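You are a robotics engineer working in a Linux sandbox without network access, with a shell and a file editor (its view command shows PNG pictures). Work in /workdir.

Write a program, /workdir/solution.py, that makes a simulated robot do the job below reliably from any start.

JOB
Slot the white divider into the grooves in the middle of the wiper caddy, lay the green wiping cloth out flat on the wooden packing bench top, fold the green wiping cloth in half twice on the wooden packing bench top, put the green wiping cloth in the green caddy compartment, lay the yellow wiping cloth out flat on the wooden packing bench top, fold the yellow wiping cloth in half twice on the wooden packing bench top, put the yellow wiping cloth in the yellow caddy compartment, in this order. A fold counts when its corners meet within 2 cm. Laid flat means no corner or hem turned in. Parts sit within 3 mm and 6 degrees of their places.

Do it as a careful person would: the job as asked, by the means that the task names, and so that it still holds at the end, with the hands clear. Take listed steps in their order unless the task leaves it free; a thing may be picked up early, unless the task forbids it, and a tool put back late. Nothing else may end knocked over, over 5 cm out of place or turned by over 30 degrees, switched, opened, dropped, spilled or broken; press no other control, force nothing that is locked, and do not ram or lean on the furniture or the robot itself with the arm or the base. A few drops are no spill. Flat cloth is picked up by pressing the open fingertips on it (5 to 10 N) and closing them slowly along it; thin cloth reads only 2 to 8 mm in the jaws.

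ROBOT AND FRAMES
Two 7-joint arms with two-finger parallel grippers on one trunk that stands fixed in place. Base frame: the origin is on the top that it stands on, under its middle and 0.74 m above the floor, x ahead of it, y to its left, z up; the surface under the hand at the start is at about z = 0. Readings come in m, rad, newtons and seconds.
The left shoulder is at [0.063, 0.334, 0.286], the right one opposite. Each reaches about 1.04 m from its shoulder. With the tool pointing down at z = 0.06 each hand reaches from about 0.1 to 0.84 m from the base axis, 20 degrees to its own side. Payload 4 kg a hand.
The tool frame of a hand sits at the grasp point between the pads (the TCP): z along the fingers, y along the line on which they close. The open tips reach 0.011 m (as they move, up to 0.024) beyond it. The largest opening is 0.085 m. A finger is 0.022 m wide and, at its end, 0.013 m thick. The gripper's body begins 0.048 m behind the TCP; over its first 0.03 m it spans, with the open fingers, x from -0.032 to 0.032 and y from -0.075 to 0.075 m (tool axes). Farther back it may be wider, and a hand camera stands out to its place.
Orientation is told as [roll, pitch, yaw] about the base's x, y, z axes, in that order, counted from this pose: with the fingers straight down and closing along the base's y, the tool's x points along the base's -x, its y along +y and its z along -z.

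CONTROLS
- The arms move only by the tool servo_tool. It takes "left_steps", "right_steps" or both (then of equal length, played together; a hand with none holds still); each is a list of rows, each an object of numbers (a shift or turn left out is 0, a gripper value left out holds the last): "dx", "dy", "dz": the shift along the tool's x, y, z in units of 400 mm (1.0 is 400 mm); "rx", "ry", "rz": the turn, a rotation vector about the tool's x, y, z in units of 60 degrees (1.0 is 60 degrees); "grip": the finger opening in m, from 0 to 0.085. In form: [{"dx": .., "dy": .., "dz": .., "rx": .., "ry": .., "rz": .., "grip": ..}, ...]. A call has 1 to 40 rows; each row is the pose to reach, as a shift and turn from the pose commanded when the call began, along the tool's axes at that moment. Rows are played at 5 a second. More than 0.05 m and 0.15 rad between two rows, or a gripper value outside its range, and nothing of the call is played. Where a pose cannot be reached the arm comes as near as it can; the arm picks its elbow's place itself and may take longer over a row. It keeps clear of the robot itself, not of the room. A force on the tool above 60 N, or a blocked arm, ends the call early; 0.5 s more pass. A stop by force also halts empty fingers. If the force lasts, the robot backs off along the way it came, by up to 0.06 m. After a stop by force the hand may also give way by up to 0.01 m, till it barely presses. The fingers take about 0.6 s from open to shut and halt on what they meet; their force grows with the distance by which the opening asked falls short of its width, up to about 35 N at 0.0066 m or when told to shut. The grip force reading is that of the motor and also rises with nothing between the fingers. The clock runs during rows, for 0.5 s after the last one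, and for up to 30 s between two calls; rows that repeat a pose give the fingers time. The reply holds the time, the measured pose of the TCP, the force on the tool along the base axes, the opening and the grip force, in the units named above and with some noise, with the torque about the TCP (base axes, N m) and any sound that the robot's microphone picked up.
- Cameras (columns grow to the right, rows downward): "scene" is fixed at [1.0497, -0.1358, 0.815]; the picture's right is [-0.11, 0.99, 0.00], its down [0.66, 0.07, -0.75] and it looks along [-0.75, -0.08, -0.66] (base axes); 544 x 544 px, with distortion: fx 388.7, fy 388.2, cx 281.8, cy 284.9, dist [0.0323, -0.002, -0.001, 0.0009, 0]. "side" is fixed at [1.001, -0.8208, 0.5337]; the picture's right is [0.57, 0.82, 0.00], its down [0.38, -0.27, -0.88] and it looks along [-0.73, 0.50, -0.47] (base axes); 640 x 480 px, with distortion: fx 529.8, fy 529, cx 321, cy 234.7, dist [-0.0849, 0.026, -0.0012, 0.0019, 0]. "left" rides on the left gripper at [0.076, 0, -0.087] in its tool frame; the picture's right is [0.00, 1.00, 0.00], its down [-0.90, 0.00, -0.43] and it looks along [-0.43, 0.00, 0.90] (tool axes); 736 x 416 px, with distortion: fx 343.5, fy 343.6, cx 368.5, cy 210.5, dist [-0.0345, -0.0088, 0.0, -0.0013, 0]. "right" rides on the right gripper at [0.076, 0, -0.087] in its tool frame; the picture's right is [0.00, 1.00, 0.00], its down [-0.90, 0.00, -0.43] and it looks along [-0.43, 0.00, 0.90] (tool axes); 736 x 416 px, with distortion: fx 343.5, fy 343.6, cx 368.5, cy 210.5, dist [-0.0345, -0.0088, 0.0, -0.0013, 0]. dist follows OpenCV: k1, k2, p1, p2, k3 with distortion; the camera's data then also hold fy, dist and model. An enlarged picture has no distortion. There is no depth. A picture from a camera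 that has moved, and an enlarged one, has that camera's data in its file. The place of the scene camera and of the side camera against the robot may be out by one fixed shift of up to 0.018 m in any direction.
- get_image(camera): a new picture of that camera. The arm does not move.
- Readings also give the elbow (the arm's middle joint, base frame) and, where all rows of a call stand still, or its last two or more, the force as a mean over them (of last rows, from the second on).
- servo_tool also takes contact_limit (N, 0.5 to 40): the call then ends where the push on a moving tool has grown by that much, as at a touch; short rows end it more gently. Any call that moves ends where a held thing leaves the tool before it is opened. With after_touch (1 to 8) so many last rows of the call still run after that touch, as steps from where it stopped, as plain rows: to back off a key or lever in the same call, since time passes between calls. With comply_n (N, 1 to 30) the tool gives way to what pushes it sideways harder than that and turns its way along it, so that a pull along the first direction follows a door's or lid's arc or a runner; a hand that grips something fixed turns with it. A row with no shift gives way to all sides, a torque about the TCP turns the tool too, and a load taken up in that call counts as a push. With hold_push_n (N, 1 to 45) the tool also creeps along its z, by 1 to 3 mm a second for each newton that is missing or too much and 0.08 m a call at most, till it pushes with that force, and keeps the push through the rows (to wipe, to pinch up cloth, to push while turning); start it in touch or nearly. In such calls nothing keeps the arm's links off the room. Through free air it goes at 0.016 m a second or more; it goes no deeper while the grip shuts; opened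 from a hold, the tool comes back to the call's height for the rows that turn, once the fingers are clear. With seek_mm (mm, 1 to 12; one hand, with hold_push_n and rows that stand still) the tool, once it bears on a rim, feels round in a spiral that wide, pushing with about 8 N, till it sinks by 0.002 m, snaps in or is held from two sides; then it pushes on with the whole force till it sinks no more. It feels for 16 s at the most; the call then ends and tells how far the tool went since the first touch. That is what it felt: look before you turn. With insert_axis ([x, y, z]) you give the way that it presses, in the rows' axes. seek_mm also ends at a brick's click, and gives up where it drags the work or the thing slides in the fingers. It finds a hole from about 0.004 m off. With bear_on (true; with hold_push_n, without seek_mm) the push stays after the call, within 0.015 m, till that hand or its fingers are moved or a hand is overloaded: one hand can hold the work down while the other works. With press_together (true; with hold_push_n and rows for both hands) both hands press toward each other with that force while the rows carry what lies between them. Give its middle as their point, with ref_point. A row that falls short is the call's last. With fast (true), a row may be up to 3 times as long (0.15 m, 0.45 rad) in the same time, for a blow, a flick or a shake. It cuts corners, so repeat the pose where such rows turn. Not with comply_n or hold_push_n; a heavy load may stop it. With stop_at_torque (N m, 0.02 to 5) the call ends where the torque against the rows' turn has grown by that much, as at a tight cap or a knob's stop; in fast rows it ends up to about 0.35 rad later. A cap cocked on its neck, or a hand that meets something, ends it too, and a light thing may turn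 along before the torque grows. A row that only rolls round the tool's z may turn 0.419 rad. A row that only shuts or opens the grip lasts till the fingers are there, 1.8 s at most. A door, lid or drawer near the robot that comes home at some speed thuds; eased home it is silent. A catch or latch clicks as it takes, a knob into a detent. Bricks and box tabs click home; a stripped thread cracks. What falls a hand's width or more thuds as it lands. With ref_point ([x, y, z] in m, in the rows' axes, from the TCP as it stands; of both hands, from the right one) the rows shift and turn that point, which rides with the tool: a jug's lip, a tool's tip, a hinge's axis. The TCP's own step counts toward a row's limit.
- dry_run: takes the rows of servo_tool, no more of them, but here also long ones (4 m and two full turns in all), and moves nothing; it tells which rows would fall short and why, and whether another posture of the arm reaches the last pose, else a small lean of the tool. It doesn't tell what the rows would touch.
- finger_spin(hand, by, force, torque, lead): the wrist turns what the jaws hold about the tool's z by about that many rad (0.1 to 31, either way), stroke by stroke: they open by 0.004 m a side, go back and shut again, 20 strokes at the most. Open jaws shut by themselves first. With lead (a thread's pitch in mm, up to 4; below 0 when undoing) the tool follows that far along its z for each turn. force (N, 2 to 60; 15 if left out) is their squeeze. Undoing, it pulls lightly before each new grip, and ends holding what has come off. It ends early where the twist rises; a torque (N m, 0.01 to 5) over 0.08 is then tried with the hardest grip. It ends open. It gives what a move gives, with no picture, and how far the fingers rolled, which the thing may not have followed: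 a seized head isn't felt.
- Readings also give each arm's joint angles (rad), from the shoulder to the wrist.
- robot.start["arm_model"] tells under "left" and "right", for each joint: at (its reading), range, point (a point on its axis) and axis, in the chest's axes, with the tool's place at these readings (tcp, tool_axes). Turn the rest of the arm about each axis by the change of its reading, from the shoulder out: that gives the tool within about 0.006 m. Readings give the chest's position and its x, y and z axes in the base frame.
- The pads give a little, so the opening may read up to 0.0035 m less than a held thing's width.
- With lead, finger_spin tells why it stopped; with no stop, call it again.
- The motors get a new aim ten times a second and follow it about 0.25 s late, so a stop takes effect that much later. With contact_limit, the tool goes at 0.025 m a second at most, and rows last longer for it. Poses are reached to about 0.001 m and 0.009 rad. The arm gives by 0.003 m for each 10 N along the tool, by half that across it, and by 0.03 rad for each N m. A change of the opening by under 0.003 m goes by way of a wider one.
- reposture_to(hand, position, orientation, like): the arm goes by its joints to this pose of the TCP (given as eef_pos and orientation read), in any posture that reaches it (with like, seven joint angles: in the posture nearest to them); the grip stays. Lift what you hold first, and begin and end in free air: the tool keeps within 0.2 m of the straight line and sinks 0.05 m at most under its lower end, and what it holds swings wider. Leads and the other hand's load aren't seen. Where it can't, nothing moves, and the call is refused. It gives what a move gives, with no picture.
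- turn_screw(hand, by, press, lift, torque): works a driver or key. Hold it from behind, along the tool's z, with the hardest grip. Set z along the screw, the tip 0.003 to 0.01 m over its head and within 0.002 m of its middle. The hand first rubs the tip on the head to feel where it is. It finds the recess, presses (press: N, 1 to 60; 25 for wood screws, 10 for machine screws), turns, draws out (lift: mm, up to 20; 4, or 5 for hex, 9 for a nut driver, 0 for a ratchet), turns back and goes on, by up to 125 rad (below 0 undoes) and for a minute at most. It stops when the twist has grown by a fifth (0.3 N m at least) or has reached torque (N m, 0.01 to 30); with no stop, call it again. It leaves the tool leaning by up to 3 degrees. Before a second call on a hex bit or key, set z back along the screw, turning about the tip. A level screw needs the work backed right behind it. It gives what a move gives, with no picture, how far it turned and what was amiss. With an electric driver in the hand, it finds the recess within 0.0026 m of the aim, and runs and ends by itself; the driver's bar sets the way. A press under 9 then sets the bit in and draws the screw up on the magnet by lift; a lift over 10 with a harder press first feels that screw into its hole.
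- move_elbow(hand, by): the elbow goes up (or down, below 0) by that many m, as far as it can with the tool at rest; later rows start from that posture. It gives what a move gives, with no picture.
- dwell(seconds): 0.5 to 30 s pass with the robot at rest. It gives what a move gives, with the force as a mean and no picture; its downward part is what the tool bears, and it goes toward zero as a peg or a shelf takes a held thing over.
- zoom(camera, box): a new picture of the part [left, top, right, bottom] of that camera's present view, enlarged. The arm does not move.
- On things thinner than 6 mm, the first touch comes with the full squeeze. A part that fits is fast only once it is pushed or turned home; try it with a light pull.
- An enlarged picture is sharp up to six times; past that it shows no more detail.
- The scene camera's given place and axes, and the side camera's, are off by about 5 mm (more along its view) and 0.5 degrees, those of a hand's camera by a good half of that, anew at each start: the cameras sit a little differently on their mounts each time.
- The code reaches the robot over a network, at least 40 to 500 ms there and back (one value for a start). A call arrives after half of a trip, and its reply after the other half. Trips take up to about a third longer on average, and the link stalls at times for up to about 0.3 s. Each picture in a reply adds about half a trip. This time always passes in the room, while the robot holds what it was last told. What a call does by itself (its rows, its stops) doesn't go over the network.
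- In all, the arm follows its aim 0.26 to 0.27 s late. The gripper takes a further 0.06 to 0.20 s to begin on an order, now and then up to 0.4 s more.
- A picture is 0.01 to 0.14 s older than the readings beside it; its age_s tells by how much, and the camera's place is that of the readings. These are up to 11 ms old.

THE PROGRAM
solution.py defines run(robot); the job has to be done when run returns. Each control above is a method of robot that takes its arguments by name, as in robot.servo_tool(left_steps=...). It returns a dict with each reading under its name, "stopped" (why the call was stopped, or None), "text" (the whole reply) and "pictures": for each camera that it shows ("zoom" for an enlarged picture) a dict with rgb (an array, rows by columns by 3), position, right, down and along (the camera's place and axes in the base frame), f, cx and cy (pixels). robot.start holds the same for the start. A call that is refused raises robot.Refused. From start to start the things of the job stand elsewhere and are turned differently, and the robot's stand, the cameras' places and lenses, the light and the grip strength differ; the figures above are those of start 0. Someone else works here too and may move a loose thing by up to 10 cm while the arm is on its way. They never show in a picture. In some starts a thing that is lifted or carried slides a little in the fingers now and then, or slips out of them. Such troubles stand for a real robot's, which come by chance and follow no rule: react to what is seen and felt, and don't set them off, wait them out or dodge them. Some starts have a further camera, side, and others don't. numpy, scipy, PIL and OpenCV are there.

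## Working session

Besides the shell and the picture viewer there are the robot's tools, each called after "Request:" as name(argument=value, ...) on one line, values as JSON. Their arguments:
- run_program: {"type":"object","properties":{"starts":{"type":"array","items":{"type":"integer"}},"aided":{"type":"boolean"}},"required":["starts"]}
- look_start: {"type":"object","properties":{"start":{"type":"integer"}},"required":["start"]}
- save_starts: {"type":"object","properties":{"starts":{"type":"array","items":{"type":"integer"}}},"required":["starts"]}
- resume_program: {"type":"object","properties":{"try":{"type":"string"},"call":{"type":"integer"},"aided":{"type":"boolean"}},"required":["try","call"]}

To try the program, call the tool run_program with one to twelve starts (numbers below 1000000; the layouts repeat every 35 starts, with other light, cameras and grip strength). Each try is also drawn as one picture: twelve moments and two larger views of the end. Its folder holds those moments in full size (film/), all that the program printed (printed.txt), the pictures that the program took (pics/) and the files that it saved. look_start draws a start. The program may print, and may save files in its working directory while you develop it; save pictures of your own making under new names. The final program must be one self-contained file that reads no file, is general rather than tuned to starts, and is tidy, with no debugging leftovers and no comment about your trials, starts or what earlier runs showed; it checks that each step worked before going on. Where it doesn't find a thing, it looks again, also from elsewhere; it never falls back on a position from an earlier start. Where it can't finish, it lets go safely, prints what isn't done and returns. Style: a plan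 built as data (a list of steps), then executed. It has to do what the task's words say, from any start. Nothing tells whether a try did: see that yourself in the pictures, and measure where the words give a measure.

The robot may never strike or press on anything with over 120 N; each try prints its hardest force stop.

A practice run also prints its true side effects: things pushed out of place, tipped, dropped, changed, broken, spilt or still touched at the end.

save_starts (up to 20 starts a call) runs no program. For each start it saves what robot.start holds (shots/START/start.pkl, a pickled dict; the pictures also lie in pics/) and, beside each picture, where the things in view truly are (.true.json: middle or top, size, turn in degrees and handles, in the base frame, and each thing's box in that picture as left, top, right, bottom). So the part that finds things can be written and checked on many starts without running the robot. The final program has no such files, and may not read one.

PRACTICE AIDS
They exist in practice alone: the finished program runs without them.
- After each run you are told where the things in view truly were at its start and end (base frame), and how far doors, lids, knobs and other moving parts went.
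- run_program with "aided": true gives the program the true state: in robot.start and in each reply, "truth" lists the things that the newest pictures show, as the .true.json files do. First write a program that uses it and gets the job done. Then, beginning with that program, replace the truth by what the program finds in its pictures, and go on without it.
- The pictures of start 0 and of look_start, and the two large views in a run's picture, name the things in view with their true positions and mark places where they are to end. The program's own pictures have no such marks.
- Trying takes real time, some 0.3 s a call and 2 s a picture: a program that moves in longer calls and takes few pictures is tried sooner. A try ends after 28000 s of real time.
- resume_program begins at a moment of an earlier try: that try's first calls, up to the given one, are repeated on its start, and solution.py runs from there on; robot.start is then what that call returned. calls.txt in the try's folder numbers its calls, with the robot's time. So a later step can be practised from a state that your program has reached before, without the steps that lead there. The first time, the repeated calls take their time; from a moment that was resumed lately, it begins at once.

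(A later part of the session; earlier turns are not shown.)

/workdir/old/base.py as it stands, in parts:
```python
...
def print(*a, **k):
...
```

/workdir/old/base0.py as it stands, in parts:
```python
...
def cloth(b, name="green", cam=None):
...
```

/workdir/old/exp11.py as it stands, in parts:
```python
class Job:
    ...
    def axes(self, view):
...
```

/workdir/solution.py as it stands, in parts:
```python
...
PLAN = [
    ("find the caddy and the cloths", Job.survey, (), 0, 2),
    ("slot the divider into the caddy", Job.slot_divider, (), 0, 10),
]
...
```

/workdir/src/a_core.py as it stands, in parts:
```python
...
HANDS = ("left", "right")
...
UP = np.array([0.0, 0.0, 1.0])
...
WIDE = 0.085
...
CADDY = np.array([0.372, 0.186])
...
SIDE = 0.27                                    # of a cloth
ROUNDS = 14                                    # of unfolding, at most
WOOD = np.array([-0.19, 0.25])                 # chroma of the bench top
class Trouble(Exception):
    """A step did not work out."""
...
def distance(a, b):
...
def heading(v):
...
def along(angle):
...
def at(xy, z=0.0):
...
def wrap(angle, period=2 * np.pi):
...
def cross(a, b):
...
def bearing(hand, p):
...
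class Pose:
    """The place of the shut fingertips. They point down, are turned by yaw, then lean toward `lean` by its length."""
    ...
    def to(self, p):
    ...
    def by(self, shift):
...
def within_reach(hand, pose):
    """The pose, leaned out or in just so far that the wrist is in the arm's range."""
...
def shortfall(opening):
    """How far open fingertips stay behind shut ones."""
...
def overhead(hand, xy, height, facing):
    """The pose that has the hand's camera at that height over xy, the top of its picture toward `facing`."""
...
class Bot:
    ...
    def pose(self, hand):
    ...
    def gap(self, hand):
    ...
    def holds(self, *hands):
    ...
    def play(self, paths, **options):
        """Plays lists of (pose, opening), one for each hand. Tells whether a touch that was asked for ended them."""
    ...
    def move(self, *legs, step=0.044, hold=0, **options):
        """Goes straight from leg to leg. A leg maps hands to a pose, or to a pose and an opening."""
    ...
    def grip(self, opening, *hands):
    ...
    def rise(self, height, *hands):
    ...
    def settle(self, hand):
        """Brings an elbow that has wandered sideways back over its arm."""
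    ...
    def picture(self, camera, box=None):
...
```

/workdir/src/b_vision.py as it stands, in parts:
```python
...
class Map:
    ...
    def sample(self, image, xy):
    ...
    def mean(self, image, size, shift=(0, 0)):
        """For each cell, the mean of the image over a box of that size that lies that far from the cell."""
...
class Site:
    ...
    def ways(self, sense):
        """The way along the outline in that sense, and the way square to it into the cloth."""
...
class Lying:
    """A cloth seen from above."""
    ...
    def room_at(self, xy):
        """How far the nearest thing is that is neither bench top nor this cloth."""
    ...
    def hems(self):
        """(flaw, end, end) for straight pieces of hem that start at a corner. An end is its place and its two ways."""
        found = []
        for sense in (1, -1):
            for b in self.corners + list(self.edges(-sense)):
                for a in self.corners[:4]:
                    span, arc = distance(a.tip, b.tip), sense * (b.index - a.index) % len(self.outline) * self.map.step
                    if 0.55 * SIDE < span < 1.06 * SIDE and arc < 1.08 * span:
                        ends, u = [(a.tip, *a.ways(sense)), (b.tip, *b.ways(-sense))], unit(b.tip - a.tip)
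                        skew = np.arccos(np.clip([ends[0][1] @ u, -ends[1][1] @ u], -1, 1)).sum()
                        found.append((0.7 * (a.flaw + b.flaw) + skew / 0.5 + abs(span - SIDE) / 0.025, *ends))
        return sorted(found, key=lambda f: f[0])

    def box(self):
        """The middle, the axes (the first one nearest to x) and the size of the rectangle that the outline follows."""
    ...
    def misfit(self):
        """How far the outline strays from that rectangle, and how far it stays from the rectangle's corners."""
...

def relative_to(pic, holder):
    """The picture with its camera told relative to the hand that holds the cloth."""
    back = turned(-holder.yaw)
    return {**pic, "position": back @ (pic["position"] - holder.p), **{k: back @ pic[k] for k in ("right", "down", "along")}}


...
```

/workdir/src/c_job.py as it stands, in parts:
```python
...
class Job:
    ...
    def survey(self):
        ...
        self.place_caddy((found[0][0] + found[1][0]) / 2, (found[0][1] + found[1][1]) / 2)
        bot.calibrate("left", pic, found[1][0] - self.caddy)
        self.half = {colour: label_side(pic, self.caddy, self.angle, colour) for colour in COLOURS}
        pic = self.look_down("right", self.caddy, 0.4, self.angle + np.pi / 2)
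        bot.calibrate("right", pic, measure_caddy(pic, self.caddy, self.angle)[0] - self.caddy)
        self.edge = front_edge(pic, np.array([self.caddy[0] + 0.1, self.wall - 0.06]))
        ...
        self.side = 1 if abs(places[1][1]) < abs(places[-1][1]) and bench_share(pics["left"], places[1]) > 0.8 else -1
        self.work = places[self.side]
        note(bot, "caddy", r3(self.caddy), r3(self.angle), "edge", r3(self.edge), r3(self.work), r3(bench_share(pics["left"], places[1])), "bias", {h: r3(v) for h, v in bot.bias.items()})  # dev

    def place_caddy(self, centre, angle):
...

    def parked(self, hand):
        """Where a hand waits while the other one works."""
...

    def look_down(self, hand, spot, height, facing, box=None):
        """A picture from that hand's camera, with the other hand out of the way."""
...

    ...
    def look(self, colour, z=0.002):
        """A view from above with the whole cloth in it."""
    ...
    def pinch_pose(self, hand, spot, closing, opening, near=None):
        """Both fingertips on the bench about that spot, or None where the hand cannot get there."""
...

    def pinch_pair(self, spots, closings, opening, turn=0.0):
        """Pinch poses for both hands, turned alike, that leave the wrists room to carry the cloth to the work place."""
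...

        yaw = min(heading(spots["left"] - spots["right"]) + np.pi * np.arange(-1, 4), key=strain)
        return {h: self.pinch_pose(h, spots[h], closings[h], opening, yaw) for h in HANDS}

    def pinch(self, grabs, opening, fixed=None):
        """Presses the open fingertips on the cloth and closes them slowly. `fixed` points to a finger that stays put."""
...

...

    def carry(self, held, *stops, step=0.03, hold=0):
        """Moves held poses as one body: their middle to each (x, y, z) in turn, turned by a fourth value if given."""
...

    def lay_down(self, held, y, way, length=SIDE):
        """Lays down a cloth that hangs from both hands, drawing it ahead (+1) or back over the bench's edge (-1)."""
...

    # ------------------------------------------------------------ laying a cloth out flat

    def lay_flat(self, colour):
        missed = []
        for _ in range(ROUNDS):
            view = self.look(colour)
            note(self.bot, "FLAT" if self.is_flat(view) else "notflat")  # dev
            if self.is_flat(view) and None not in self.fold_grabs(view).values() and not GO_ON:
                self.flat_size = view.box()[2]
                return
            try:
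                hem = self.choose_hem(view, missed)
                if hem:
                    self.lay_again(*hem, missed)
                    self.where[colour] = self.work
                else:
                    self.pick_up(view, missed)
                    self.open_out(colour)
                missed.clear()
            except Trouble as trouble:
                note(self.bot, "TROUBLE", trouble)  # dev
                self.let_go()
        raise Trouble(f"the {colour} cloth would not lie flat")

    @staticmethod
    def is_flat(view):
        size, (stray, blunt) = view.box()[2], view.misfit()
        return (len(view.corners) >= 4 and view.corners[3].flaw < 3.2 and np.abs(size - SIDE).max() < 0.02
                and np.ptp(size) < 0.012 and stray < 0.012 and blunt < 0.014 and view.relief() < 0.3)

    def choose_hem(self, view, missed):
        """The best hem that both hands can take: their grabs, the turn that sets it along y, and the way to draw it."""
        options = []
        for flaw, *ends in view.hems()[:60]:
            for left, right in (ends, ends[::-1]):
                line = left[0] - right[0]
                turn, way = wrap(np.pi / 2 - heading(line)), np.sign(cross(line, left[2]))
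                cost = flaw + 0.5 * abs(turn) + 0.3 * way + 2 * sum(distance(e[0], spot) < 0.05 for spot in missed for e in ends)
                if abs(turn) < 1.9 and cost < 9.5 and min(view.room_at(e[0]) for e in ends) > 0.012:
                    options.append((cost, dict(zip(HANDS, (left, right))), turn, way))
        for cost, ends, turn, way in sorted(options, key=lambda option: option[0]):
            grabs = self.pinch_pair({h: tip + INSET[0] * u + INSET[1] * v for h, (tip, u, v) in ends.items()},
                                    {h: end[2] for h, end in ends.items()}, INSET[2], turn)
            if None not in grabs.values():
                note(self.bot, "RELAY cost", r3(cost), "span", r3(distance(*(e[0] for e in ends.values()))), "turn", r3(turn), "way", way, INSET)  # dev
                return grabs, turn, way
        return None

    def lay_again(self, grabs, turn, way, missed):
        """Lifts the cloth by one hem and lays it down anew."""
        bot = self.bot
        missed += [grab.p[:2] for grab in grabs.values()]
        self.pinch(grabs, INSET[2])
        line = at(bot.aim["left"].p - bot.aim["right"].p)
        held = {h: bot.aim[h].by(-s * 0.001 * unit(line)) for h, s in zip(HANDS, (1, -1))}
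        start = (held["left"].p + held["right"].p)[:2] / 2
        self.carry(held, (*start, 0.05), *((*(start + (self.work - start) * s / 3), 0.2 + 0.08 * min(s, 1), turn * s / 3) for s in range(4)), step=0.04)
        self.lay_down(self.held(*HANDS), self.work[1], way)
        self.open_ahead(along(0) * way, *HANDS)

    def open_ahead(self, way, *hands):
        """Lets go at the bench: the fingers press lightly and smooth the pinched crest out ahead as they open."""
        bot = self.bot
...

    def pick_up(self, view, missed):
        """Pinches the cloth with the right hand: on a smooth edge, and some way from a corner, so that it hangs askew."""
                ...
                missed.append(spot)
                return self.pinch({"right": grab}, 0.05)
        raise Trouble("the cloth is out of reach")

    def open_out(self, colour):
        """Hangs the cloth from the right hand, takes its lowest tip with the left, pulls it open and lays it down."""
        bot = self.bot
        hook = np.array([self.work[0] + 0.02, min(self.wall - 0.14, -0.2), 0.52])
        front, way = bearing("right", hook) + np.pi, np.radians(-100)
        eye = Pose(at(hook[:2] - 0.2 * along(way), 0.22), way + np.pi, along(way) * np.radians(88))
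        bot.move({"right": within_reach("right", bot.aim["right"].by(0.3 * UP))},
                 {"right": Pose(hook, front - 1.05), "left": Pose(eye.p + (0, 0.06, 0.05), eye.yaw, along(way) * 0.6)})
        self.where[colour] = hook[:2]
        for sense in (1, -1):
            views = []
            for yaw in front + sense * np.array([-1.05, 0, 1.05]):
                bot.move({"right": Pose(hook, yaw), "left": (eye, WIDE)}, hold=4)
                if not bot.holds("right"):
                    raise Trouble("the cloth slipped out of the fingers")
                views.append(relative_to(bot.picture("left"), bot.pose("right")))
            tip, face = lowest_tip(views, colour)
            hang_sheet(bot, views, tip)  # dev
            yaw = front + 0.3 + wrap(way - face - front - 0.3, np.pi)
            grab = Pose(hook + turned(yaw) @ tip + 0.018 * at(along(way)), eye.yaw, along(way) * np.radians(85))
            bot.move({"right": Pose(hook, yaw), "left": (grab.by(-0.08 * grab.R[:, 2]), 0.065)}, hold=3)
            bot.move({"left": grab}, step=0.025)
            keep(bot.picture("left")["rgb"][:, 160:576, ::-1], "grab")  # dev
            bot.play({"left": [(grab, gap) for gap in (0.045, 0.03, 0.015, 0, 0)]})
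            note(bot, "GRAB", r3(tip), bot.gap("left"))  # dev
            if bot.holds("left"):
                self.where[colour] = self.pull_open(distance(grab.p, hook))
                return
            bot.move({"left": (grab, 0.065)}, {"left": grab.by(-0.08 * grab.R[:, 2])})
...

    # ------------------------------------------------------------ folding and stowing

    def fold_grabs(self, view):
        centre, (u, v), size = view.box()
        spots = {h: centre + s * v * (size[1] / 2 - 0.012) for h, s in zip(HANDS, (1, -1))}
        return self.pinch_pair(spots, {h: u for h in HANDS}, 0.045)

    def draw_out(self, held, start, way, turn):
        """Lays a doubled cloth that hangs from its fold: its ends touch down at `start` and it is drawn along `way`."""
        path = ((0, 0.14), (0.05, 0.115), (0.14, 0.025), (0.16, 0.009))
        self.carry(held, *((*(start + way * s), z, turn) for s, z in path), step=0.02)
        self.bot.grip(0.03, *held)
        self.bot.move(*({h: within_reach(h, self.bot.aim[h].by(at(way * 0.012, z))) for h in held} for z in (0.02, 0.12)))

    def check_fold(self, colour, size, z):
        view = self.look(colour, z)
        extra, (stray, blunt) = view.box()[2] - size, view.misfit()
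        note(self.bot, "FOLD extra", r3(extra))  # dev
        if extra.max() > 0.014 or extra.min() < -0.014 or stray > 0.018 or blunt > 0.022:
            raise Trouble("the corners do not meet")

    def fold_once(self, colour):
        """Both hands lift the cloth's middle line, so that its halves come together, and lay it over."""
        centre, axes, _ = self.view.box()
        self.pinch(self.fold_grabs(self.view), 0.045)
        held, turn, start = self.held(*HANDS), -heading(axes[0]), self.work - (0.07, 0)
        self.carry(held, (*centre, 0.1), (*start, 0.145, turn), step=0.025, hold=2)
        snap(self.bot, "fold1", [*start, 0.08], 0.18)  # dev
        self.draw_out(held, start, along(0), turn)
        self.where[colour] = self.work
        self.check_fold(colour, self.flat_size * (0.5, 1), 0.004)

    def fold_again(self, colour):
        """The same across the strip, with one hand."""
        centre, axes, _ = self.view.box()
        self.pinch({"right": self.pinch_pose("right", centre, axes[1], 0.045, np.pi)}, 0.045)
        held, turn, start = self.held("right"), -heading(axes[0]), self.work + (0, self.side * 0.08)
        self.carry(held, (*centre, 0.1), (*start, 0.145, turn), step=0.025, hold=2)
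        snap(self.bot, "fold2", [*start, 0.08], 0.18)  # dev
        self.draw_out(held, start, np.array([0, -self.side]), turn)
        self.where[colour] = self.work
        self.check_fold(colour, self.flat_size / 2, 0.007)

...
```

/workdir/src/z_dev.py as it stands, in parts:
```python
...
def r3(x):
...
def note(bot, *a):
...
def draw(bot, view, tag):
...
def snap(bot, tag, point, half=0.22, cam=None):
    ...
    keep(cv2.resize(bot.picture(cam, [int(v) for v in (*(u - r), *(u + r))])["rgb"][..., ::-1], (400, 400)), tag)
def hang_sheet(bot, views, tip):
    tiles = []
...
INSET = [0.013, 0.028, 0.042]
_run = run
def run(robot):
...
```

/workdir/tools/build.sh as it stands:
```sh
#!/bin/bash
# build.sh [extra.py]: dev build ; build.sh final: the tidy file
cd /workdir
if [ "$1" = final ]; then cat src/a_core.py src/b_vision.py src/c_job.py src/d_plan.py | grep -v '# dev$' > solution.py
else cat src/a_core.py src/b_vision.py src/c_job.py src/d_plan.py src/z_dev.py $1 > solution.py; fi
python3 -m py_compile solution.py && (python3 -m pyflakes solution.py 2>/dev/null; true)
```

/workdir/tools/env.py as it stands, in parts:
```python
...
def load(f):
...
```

View /workdir/view/a.png

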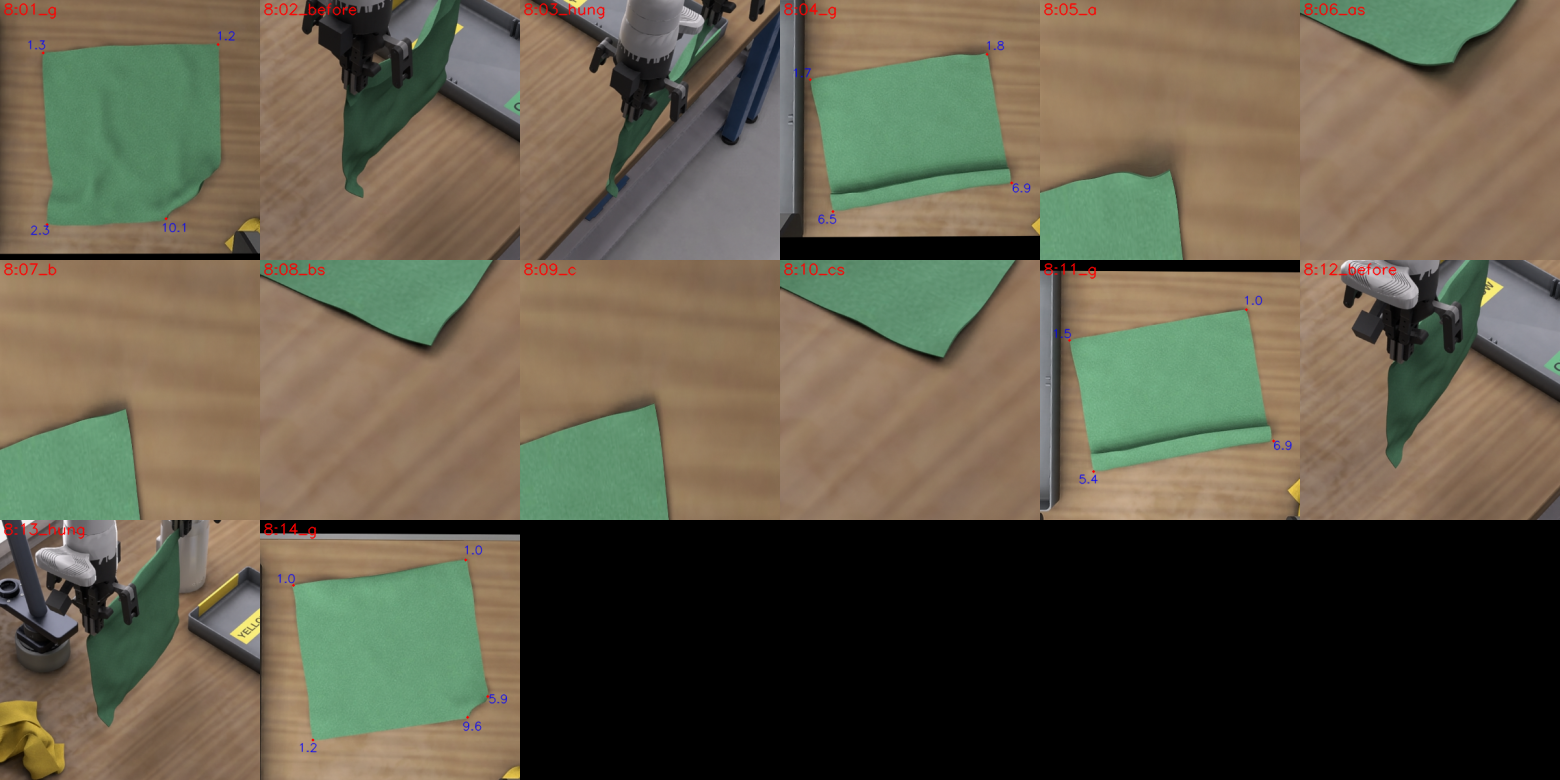

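View /workdir/start0/pics/000_side.png

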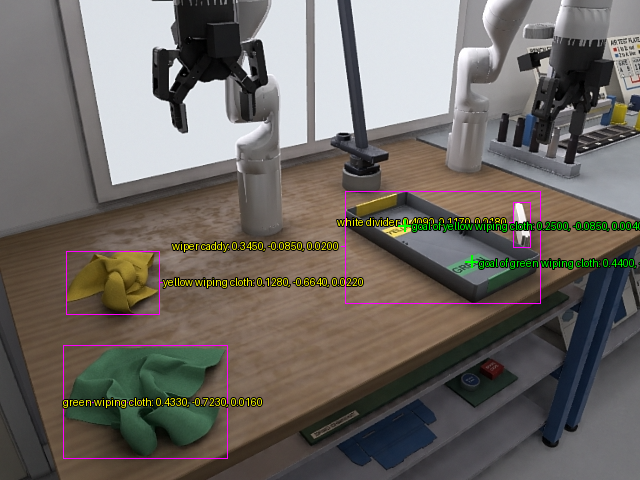

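```bash
cd /workdir; python3 - <<'E'
import json,glob,collections
D=collections.defaultdict(list)
for f in glob.glob('shots/*/pics/*.true.json'):
    s=int(f.split('/')[1]); t=json.load(open(f))
    T=t if isinstance(t,list) else t.get('things',t)
    for o in (T if isinstance(T,list) else T.values()):
        p=o.get('middle') or o.get('top')
        dy=0.4 if s%35 in (8,14,23,26,29) else 0
        D[o['name']].append((p[0],p[1]-dy,p[2],*(o.get('size') or [0,0,0])[:3]))
import numpy as np
for k,v in D.items():
    try:
        v=np.array(v); print(k,len(v),v.min(0).round(2),v.max(0).round(2))
    except Exception as e: print(k,v[0])
E
```

```text
Traceback (most recent call last):
  File "<stdin>", line 9, in <module>
TypeError: 'NoneType' object is not subscriptable
```

```bash
cd /workdir; python3 - <<'E'
import pickle,glob
s=pickle.load(open(glob.glob('shots/1/start.pkl')[0],'rb'))
print([j['range'] for j in s['arm_model']['left']['joints']] if 'joints' in s['arm_model']['left'] else str(s['arm_model']['left'])[:900])
E
```

```text
{'at': [0.6175, 0.81001, -0.17349, 0.67946, 0.12584, 1.65876, 2.41501], 'range': [[-3.05433, 3.05433], [-2.19911, 2.19911], [-3.05433, 3.05433], [0.03491, 2.53073], [-3.05433, 3.05433], [-2.04204, 2.04204], [-3.05433, 3.05433]], 'point': [[0.06, 0.33, -0.1283], [0.0631, 0.3344, 0.0], [0.1911, 0.2514, 0.1451], [0.3111, 0.1584, 0.2909], [0.462, 0.0158, 0.3101], [0.5407, -0.0544, 0.3194], [0.5406, -0.0545, 0.1519]], 'axis': [[0.0, 0.0, -1.0], [0.579, 0.8154, 0.0], [0.5906, -0.4194, 0.6894], [0.6673, 0.7342, -0.1251], [0.7446, -0.6617, 0.088], [0.6643, 0.7475, -0.0001], [0.0001, -0.0002, -1.0]], 'slides': [False, False, False, False, False, False, False], 'tcp': [0.5406, -0.0546, 0.0099], 'tool_axes': [[-1.0, -0.0001, -0.0001], [-0.0001, 1.0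, -0.0002], [0.0001, -0.0002, -1.0]]}
```

```bash
cd /workdir; cp src/c_job.py old/c_job_024.py; cp src/b_vision.py old/b_vision_024.py
python3 - <<'E'
p='src/b_vision.py'; s=open(p).read()
s=s[:s.index("def relative_to(")]
s=s.replace("if 0.55 * SIDE < span","if 0.62 * SIDE < span")
open(p,'w').write(s)

p='src/c_job.py'; s=open(p).read()
def between(a,b,new):
    global s
    i=s.index(a); j=s.index(b,i) if b else len(s)
    s=s[:i]+new+s[j:]
between("    def parked(","    def look_down(",'''    @staticmethod
    def parked(hand):
        """Where a hand waits while the other one works."""
        return Pose((0.5, 0.55 if hand == "left" else -0.38, 0.32), np.pi + 0.6)

''')
between("    def pinch(self","    def carry(",'''    def pinch(self, grabs, opening=PINCH):
        """Presses the open fingertips on the cloth and closes them slowly."""
        bot = self.bot
        if None in grabs.values():
            raise Trouble("the cloth is out of reach")

        def above(pose, z):
            return pose.by(z * UP + pose.R[:, 2] * shortfall(opening))

        idle = {h: self.parked(h) for h in HANDS if not bot.holds(h)}
        bot.move(idle | {h: (within_reach(h, above(g, 0.1)), opening) for h, g in grabs.items()},
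                 *({h: above(g, z) for h, g in grabs.items()} for z in (0.04, 0.02, 0.008)))
        bot.play({h: [(above(g, 0.004), opening)] * 6 for h, g in grabs.items()}, hold_push_n=8)
        gaps = np.r_[np.linspace(opening, 0, 9)[1:], 0]
        bot.play({h: [(bot.aim[h], gap) for gap in gaps] for h in grabs}, hold_push_n=8)
        bot.move({h: (bot.aim[h], 0) for h in grabs}, hold=1)
        note(bot, "pinch", [(h[0], r3(bot.aim[h].p), r3(grabs[h].lean), bot.gap(h)) for h in grabs])  # dev
        if not bot.holds(*grabs):
            bot.grip(opening, *grabs)
            raise Trouble("a pinch missed the cloth")

''')
between("    def lay_down(","    # ------------------------------------------------------------ laying a cloth",'''    def draw_in(self, held, length, low=0.024):
        """Hangs the cloth beyond the bench's front edge and draws it in over it, which opens out its corners."""
        x, y, end = self.edge + 0.035, self.work[1], self.edge - 0.03 - length
        top = max(pose.p[2] for pose in held.values())
        self.carry(held, (x, y, top), step=0.04, hold=2)
        snap(self.bot, "hung", [x, y, top - 0.12], cam="scene")  # dev
        self.carry(held, (x, y, 0.8 * length - 0.01), (x + 0.35 * (end - x), y, 0.45 * length), (x + 0.75 * (end - x), y, low + 0.016),
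                   (end, y, low), step=0.027, hold=1)

    def draw_out(self, held):
        """Lays the hanging cloth down from the back of the work place to its front."""
        end = self.edge - 0.065
        self.carry(held, (end - 0.3, self.work[1], 0.28), step=0.04, hold=2)
        path = ((0.3, 0.26), (0.22, 0.23), (0.12, 0.125), (0.03, 0.045), (0, 0.03))
        self.carry(held, *((end - back, self.work[1], z) for back, z in path), step=0.027, hold=1)

    def smooth_out(self, way, *hands):
        """Lets go at the bench: the margin is laid down ahead, and the opening fingers smooth the pinched crest out."""
        bot = self.bot
        bot.move(*({h: bot.aim[h].to(at(bot.aim[h].p[:2] - way * back, z)) for h in hands} for back, z in ((0.006, 0.014), (0.014, 0.005))))
        strokes = [(0, 0)] * 3 + [(gap, gap / 2) for gap in np.linspace(0.007, PINCH, 6)] + [(PINCH, 0.03), (PINCH, 0.04)]
        bot.play({h: [(bot.aim[h].by(at(way * shift)), gap) for gap, shift in strokes] for h in hands}, hold_push_n=4)
        bot.rise(0.12, *hands)

    def drop(self, way, *hands):
        """Opens the fingers just above the bench and draws them off the cloth."""
        bot = self.bot
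        bot.grip(0.035, *hands)
        bot.move(*({h: within_reach(h, bot.aim[h].by(at(way * 0.015, z))) for h in hands} for z in (0.02, 0.12)))

    def let_go(self):
        """Puts down whatever the hands hold and takes them up."""
        bot = self.bot
        for hand in HANDS:
            if not bot.holds(hand):
                with suppress(Trouble):
                    if hand in bot.shut:
                        bot.grip(0.05, hand)
                    bot.rise(0.15, hand)
                    bot.move({hand: self.parked(hand)})
        holding = [h for h in HANDS if bot.holds(h)]
        with suppress(Trouble):
            if any(bot.aim[h].p[2] > 0.13 or bot.aim[h].p[0] > self.edge - 0.03 for h in holding):
                bot.rise(0.42, *holding)
                self.draw_in(self.held(*holding), 0.3, 0.04)
        for hand in holding:
            with suppress(Trouble):
                bot.grip(0.05, hand)
                bot.rise(0.18, hand)
        for hand in HANDS:
            bot.settle(hand)

''')
between("    def lay_flat(","    @staticmethod\n    def is_flat",'''    def lay_flat(self, colour):
        missed = []
        for _ in range(ROUNDS):
            view = self.look(colour)
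            if self.is_flat(view) and None not in self.fold_grabs(view).values():
                note(self.bot, "FLAT")  # dev
                self.flat_size = view.box()[2]
                return
            try:
                hem = self.choose_hem(view, missed)
                if hem:
                    self.lay_again(*hem, missed)
                else:
                    self.pick_up(view, missed)
                    self.where[colour] = self.work
                    self.open_out(colour)
                self.where[colour] = self.work
                missed.clear()
            except Trouble as trouble:
                note(self.bot, "TROUBLE", trouble)  # dev
                self.let_go()
        raise Trouble(f"the {colour} cloth would not lie flat")

''')
between("    def choose_hem(","    def pick_up(",'''    def choose_hem(self, view, missed):
        """The best hem that both hands can take: their grabs, the turn that sets it along y, and the way to draw it."""
        options = []
        for flaw, *ends in view.hems()[:60]:
            for left, right in (ends, ends[::-1]):
                line = left[0] - right[0]
                turn, way = wrap(np.pi / 2 - heading(line)), np.sign(cross(line, left[2]))
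                cost = flaw + 0.4 * abs(turn) + 0.8 * way + 2 * sum(distance(e[0], spot) < 0.05 for spot in missed for e in ends)
                if abs(turn) < 1.9 and cost < 9.5 and min(view.room_at(e[0]) for e in ends) > 0.012:
                    options.append((cost, dict(zip(HANDS, (left, right))), turn, way))
        for cost, ends, turn, way in sorted(options, key=lambda option: option[0]):
            spots = {h: tip + INSET @ (u, v) for h, (tip, u, v) in ends.items()}
            grabs = self.pinch_pair(spots, {h: end[2] for h, end in ends.items()}, turn)
            if None not in grabs.values() and distance(*spots.values()) > 0.15:
                note(self.bot, "RELAY cost", r3(cost), "span", r3(distance(*(e[0] for e in ends.values()))), "turn", r3(turn), "way", way)  # dev
                return grabs, turn, way
        return None

    def lay_again(self, grabs, turn, way, missed):
        """Lifts the cloth by one hem and lays it down anew."""
        missed += [grab.p[:2] for grab in grabs.values()]
        self.pinch(grabs)
        held = self.held(*HANDS)
        start = (held["left"].p + held["right"].p)[:2] / 2
        self.carry(held, (*start, 0.05), *((*(start + (self.work - start) * s), z, turn * s) for s, z in ((0.1, 0.13), (0.4, 0.22), (0.7, 0.27), (1, 0.28))), step=0.04)
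        if way < 0:
            self.draw_in(self.held(*HANDS), SIDE)
        else:
            self.draw_out(self.held(*HANDS))
        self.smooth_out(along(0) * way, *HANDS)

''')
s=s.replace('return self.pinch({"right": grab}, 0.05)','return self.pinch({"right": grab}, 0.05)')
between("    def open_out(","    # ------------------------------------------------------------ folding",'''    def open_out(self, colour):
        """Trails the cloth from the right hand, takes its far tip with the left, pulls it taut and lays it down."""
        bot, (x, y) = self.bot, self.work
        start, yaw = bot.aim["right"], bearing("right", self.work) + np.pi
        stops = (start.by(0.2 * UP), start.to((x, start.p[1] + 0.08, 0.43)), Pose((x, y + 0.14, 0.42), yaw))
        bot.move(*({"right": within_reach("right", stop)} for stop in stops), hold=2)
        self.carry({"right": stops[-1]}, (x, y + 0.14, 0.36), (x, y + 0.02, 0.25), (x, y - 0.16, 0.09))
        bot.move({"left": (overhead("left", (x, y + 0.1), 0.4, np.pi / 2), WIDE)}, hold=1)
        view = Lying(bot.picture("left"), colour, self.work, 0.003)
        if not view.found:
            raise Trouble("the cloth does not trail from the hand")
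        draw(bot, view, "trail")  # dev
        grabs = []
        for site in view.corners:
            for u, v in (site.ways(1), site.ways(-1)):
                spot = site.tip + INSET @ (u, v)
                covered = view.map.sample(view.mask, [spot + s * v * PINCH / 2 for s in (1, -1)]).sum()
                grabs.append((site.flaw / 4 - site.tip[1] / 0.015 - 3 * covered, self.pinch_pose("left", spot, v, PINCH, 1.2 * np.pi)))
        self.pinch({"left": min(grabs, key=lambda g: np.inf if g[1] is None else g[0], default=(0, None))[1]})
        span = distance(bot.aim["left"].p, bot.aim["right"].p) - 0.01
        bot.move({h: bot.aim[h].by(0.05 * UP) for h in HANDS},
                 {h: within_reach(h, Pose((x, y + s * span / 2, 0.28), 1.5 * np.pi)) for h, s in zip(HANDS, (1, -1))}, step=0.035)
        bot.move({h: bot.aim[h].by((0, s * 0.05, 0)) for h, s in zip(HANDS, (1, -1))}, contact_limit=2.5)
        note(bot, "taut", r3(span), r3(distance(bot.aim["left"].p, bot.aim["right"].p)), bool(bot.last["stopped"]), bot.gap("left"), bot.gap("right"))  # dev
        self.draw_in({h: bot.aim[h].by((0, -s * 0.005, 0)) for h, s in zip(HANDS, (1, -1))}, 0.24, 0.045)
        self.drop(-along(0), *HANDS)

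''')
between("    def fold_grabs(",None,'''    def fold_grabs(self, view):
        centre, (u, v), size = view.box()
        return self.pinch_pair({h: centre + s * v * (size[1] / 2 - 0.013) for h, s in zip(HANDS, (1, -1))}, {h: u for h in HANDS})

    def lay_doubled(self, colour, hands, turn, size):
        """Lifts the pinched middle line, so that the halves come together, lays them down and checks their corners."""
        held = self.held(*hands)
        middle = np.mean([pose.p[:2] for pose in held.values()], 0)
        self.carry(held, (*middle, 0.1), (*middle, 0.14, turn), step=0.025)
        self.draw_in(self.held(*hands), SIDE / 2, 0.012)
        self.drop(-along(0), *hands)
        self.where[colour] = np.array([self.edge - 0.11, self.work[1]])
        view = self.look(colour, 0.0017 * SIDE ** 2 / size.prod())
        extra, (stray, blunt) = view.box()[2] - size, view.misfit()
        note(self.bot, "FOLD extra", r3(extra))  # dev
        snap(self.bot, "folded", [*view.centre, 0.0], 0.15, cam="scene")  # dev
        if np.abs(extra).max() > 0.014 or stray > 0.018 or blunt > 0.022:
            raise Trouble("the corners do not meet")

    def fold_once(self, colour):
        self.pinch(self.fold_grabs(self.view))
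        self.lay_doubled(colour, HANDS, -heading(self.view.box()[1][0]), self.flat_size * (0.5, 1))

    def fold_again(self, colour):
        centre, (u, v), _ = self.view.box()
        self.pinch({self.hand: self.pinch_pose(self.hand, centre, v, PINCH, np.pi)})
        self.lay_doubled(colour, [self.hand], np.pi / 2 - heading(u), self.flat_size[::-1] / 2)

    def stow(self, colour):
        """Takes the folded cloth by its last fold and draws it over the rim into its compartment."""
        bot, hand = self.bot, self.hand
        centre, (u, v), size = self.view.box()
        spot, way = centre - u * (size[0] / 2 - INSET[1]), -self.side * self.axes[1]
        turn = wrap(heading(way) - heading(-u))
        self.pinch({hand: self.pinch_pose(hand, spot, u, PINCH, bearing(hand, self.caddy) + np.pi - turn)})
        goal = self.caddy + self.half[colour] * self.axes[0] * (CADDY[0] / 4 + 0.002)
        held = self.held(hand)
        self.carry(held, (*spot, 0.04), (*(centre + 0.03 * u), 0.14), (*(goal - 0.125 * way), 0.14, turn), hold=2)
        snap(bot, "stow", [*goal, 0.06], 0.18, cam="scene")  # dev
        path = ((-0.125, 0.12), (-0.07, 0.1), (0.0, 0.065), (0.04, 0.04), (0.055, 0.028))
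        self.carry(held, *((*(goal + way * s), z, turn) for s, z in path), step=0.02)
        bot.move({hand: bot.aim[hand].to(at(goal + way * 0.044, 0.016))}, step=0.01)
        bot.play({hand: [(bot.aim[hand].by(at(way * min(gap / 2, 0.012), -0.003)), gap) for gap in (0.015, 0.025, 0.035, 0.035)]})
        bot.rise(0.14, hand)
        self.where[colour] = goal
        self.look(colour, 0.011)
        snap(bot, "stowed", [*goal, 0.02], 0.12, cam="scene")  # dev

''')
s=s.replace("def pinch_pair(self, spots, closings, opening, turn=0.0):","def pinch_pair(self, spots, closings, turn=0.0):").replace("closings[h], opening, yaw)","closings[h], PINCH, yaw)")
s=s.replace("        self.work = places[self.side]\n","        self.work = places[self.side]\n        self.hand = \"right\"\n")
open(p,'w').write(s)

p='src/a_core.py'; s=open(p).read()
s=s.replace('ROUNDS = 14 ','''PINCH = 0.042                                  # opening with which cloth is pinched
INSET = np.array([0.013, 0.028])               # of a pinch from a corner: along the hem, and across it
ROUNDS = 14 ''')
open(p,'w').write(s)
p='src/z_dev.py'; s=open(p).read()
i=s.index("def hang_sheet"); j=s.index("_run = run")
s=s[:i]+s[j:]
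open(p,'w').write(s)
E
cat > /tmp/x1.py <<'E'
del PLAN[6:]
for k in range(2,6): PLAN[k] = PLAN[k][:4] + (0,)
ROUNDS = 5
E
tools/build.sh /tmp/x1.py; grep -n "def slot_divider" -A3 solution.py | head
```

```text
661:    def slot_divider(self):
662-        bot = self.bot
663-        centre, angle, length, _ = self.size_up_divider(*self.find_divider(), DIVIDER[2])
664-        if abs(length - DIVIDER[0]) > 0.012:
```

```bash
cd /workdir; python3 - <<'E'
p='src/c_job.py'; s=open(p).read()
s=s.replace('        self.hand = "right"\n','')
s=s.replace('self.pinch({self.hand: self.pinch_pose(self.hand, centre, v, PINCH, np.pi)})','self.pinch({"left": self.pinch_pose("left", centre, v, PINCH, np.pi)})')
s=s.replace('self.lay_doubled(colour, [self.hand], np.pi / 2 - heading(u),','self.lay_doubled(colour, ["left"], -np.pi / 2 - heading(u),')
s=s.replace('bot, hand = self.bot, self.hand','bot, hand = self.bot, "left"')
open(p,'w').write(s)
E
tools/build.sh /tmp/x1.py
```

```text
(no output)
```

Request:
run_program(starts=[1,2,3,14])

```text
start 1: the program ran to its end; ended at 344 s after 136 calls; force stops 0; side effects: none; picture: runs/028_start1/film.png
truly, at the start (base frame, m): white divider middle [0.487, 0.121, 0.018], turned 96.0 degrees; green wiping cloth middle [0.454, -0.647, 0.015]; wooden packing bench top top [0.17, -0.225, 0.0], turned -90.0 degrees; green caddy compartment top [0.44, -0.085, 0.004], turned 90.0 degrees; yellow wiping cloth middle [0.125, -0.607, 0.021]; yellow caddy compartment top [0.25, -0.085, 0.004], turned 90.0 degrees; wiper caddy middle [0.345, -0.085, 0.02], turned 90.0 degrees
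truly, at the end (base frame, m): white divider middle [0.345, -0.084, 0.022], turned 90.0 degrees; green wiping cloth middle [0.443, -0.08, 0.011]; wooden packing bench top top [0.17, -0.225, 0.0], turned -90.0 degrees; green caddy compartment top [0.44, -0.085, 0.004], turned 90.0 degrees; yellow wiping cloth middle [0.125, -0.607, 0.021]; yellow caddy compartment top [0.25, -0.084, 0.004], turned 90.0 degrees; short black tube middle [0.261, 0.53, 0.063], turned 90.0 degrees; filler tool head middle [0.139, 0.65, 0.249], slid to 0.0 (shut 0.0, open 0.04); wiper caddy middle [0.345, -0.084, 0.02], turned 90.0 degrees; short silver tube middle [0.203, 0.53, 0.063], turned 90.0 degrees
truly, parts that move: filler tool head slides from 0 (shut) to 40 (open) mm: 0 at the start, 0 to 0 on the way, 0 at the end; filler carriage slides from 0 (shut) to 407 (open) mm: 0 at the start, 0 to 0 on the way, 0 at the end

start 2: the program ran to its end; ended at 332 s after 117 calls; force stops 0; side effects: none; picture: runs/028_start2/film.png
truly, at the start (base frame, m): white divider middle [0.364, 0.065, 0.018], turned 8.0 degrees; green wiping cloth middle [0.444, -0.721, 0.02]; wooden packing bench top top [0.17, -0.225, 0.0], turned -90.0 degrees; green caddy compartment top [0.44, -0.085, 0.004], turned 90.0 degrees; yellow wiping cloth middle [0.168, -0.684, 0.021]; yellow caddy compartment top [0.25, -0.085, 0.004], turned 90.0 degrees; wiper caddy middle [0.345, -0.085, 0.02], turned 90.0 degrees
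truly, at the end (base frame, m): white divider middle [0.345, -0.083, 0.022], turned -90.0 degrees; green wiping cloth middle [0.348, 0.192, 0.002]; wooden packing bench top top [0.17, -0.225, 0.0], turned -90.0 degrees; green caddy compartment top [0.44, -0.083, 0.004], turned 90.0 degrees; yellow wiping cloth middle [0.168, -0.684, 0.021]; yellow caddy compartment top [0.25, -0.083, 0.004], turned 90.0 degrees
Could not lay the green cloth out flat: the green cloth would not lie flat.
Not done: lay the green cloth out flat
Not done: fold the green cloth in half
Not done: fold the green cloth in half again
Not done: put the green cloth in its compartment

start 3: the program ran to its end; ended at 322 s after 123 calls; force stops 0; side effects: none; picture: runs/028_start3/film.png
truly, at the start (base frame, m): white divider middle [0.333, 0.166, 0.018], turned -176.0 degrees; green wiping cloth middle [0.449, -0.617, 0.018]; wooden packing bench top top [0.17, -0.225, 0.0], turned -90.0 degrees; green caddy compartment top [0.44, -0.085, 0.004], turned 90.0 degrees; yellow wiping cloth middle [0.128, -0.624, 0.021]; yellow caddy compartment top [0.25, -0.085, 0.004], turned 90.0 degrees; wiper caddy middle [0.345, -0.085, 0.02], turned 90.0 degrees
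truly, at the end (base frame, m): white divider middle [0.348, -0.086, 0.022], turned 90.0 degrees; green wiping cloth middle [0.406, 0.065, 0.026]; wooden packing bench top top [0.17, -0.225, 0.0], turned -90.0 degrees; green caddy compartment top [0.443, -0.085, 0.004], turned 90.0 degrees; yellow wiping cloth middle [0.128, -0.624, 0.021]; yellow caddy compartment top [0.253, -0.085, 0.004], turned 90.0 degrees; short black tube middle [0.261, 0.53, 0.063], turned 90.0 degrees; filler tool head middle [0.139, 0.65, 0.249], slid to 0.0 (shut 0.0, open 0.04); short silver tube middle [0.203, 0.53, 0.063], turned 90.0 degrees
truly, parts that move: filler tool head slides from 0 (shut) to 40 (open) mm: 0 at the start, 0 to 0 on the way, 0 at the end; filler carriage slides from 0 (shut) to 407 (open) mm: 0 at the start, 0 to 0 on the way, 0 at the end
Could not lay the green cloth out flat: the green cloth would not lie flat.
Not done: lay the green cloth out flat
Not done: fold the green cloth in half
Not done: fold the green cloth in half again
Not done: put the green cloth in its compartment

start 14: the program ran to its end; ended at 365 s after 155 calls; force stops 0; side effects: none; picture: runs/028_start14/film.png
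truly, at the start (base frame, m): white divider middle [0.321, 0.529, 0.018], turned -72.0 degrees; green wiping cloth middle [0.409, -0.253, 0.019]; wooden packing bench top top [0.17, 0.175, 0.0], turned -90.0 degrees; green caddy compartment top [0.44, 0.315, 0.004], turned 90.0 degrees; yellow wiping cloth middle [0.167, -0.218, 0.018]; yellow caddy compartment top [0.25, 0.315, 0.004], turned 90.0 degrees; wiper caddy middle [0.345, 0.315, 0.02], turned 90.0 degrees
truly, at the end (base frame, m): white divider middle [0.346, 0.317, 0.022], turned 90.0 degrees; green wiping cloth middle [0.434, 0.028, 0.005]; wooden packing bench top top [0.17, 0.175, 0.0], turned -90.0 degrees; green caddy compartment top [0.441, 0.317, 0.004], turned 90.0 degrees; yellow wiping cloth middle [0.167, -0.218, 0.018]; yellow caddy compartment top [0.251, 0.317, 0.004], turned 90.0 degrees; wiper caddy middle [0.346, 0.317, 0.02], turned 90.0 degrees
Could not slot the divider into the caddy: the divider did not go down in its grooves.
Could not slot the divider into the caddy: the divider did not go down in its grooves.
Could not lay the green cloth out flat: the green cloth would not lie flat.
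Not done: lay the green cloth out flat
Not done: fold the green cloth in half
Not done: fold the green cloth in half again
Not done: put the green cloth in its compartment
```

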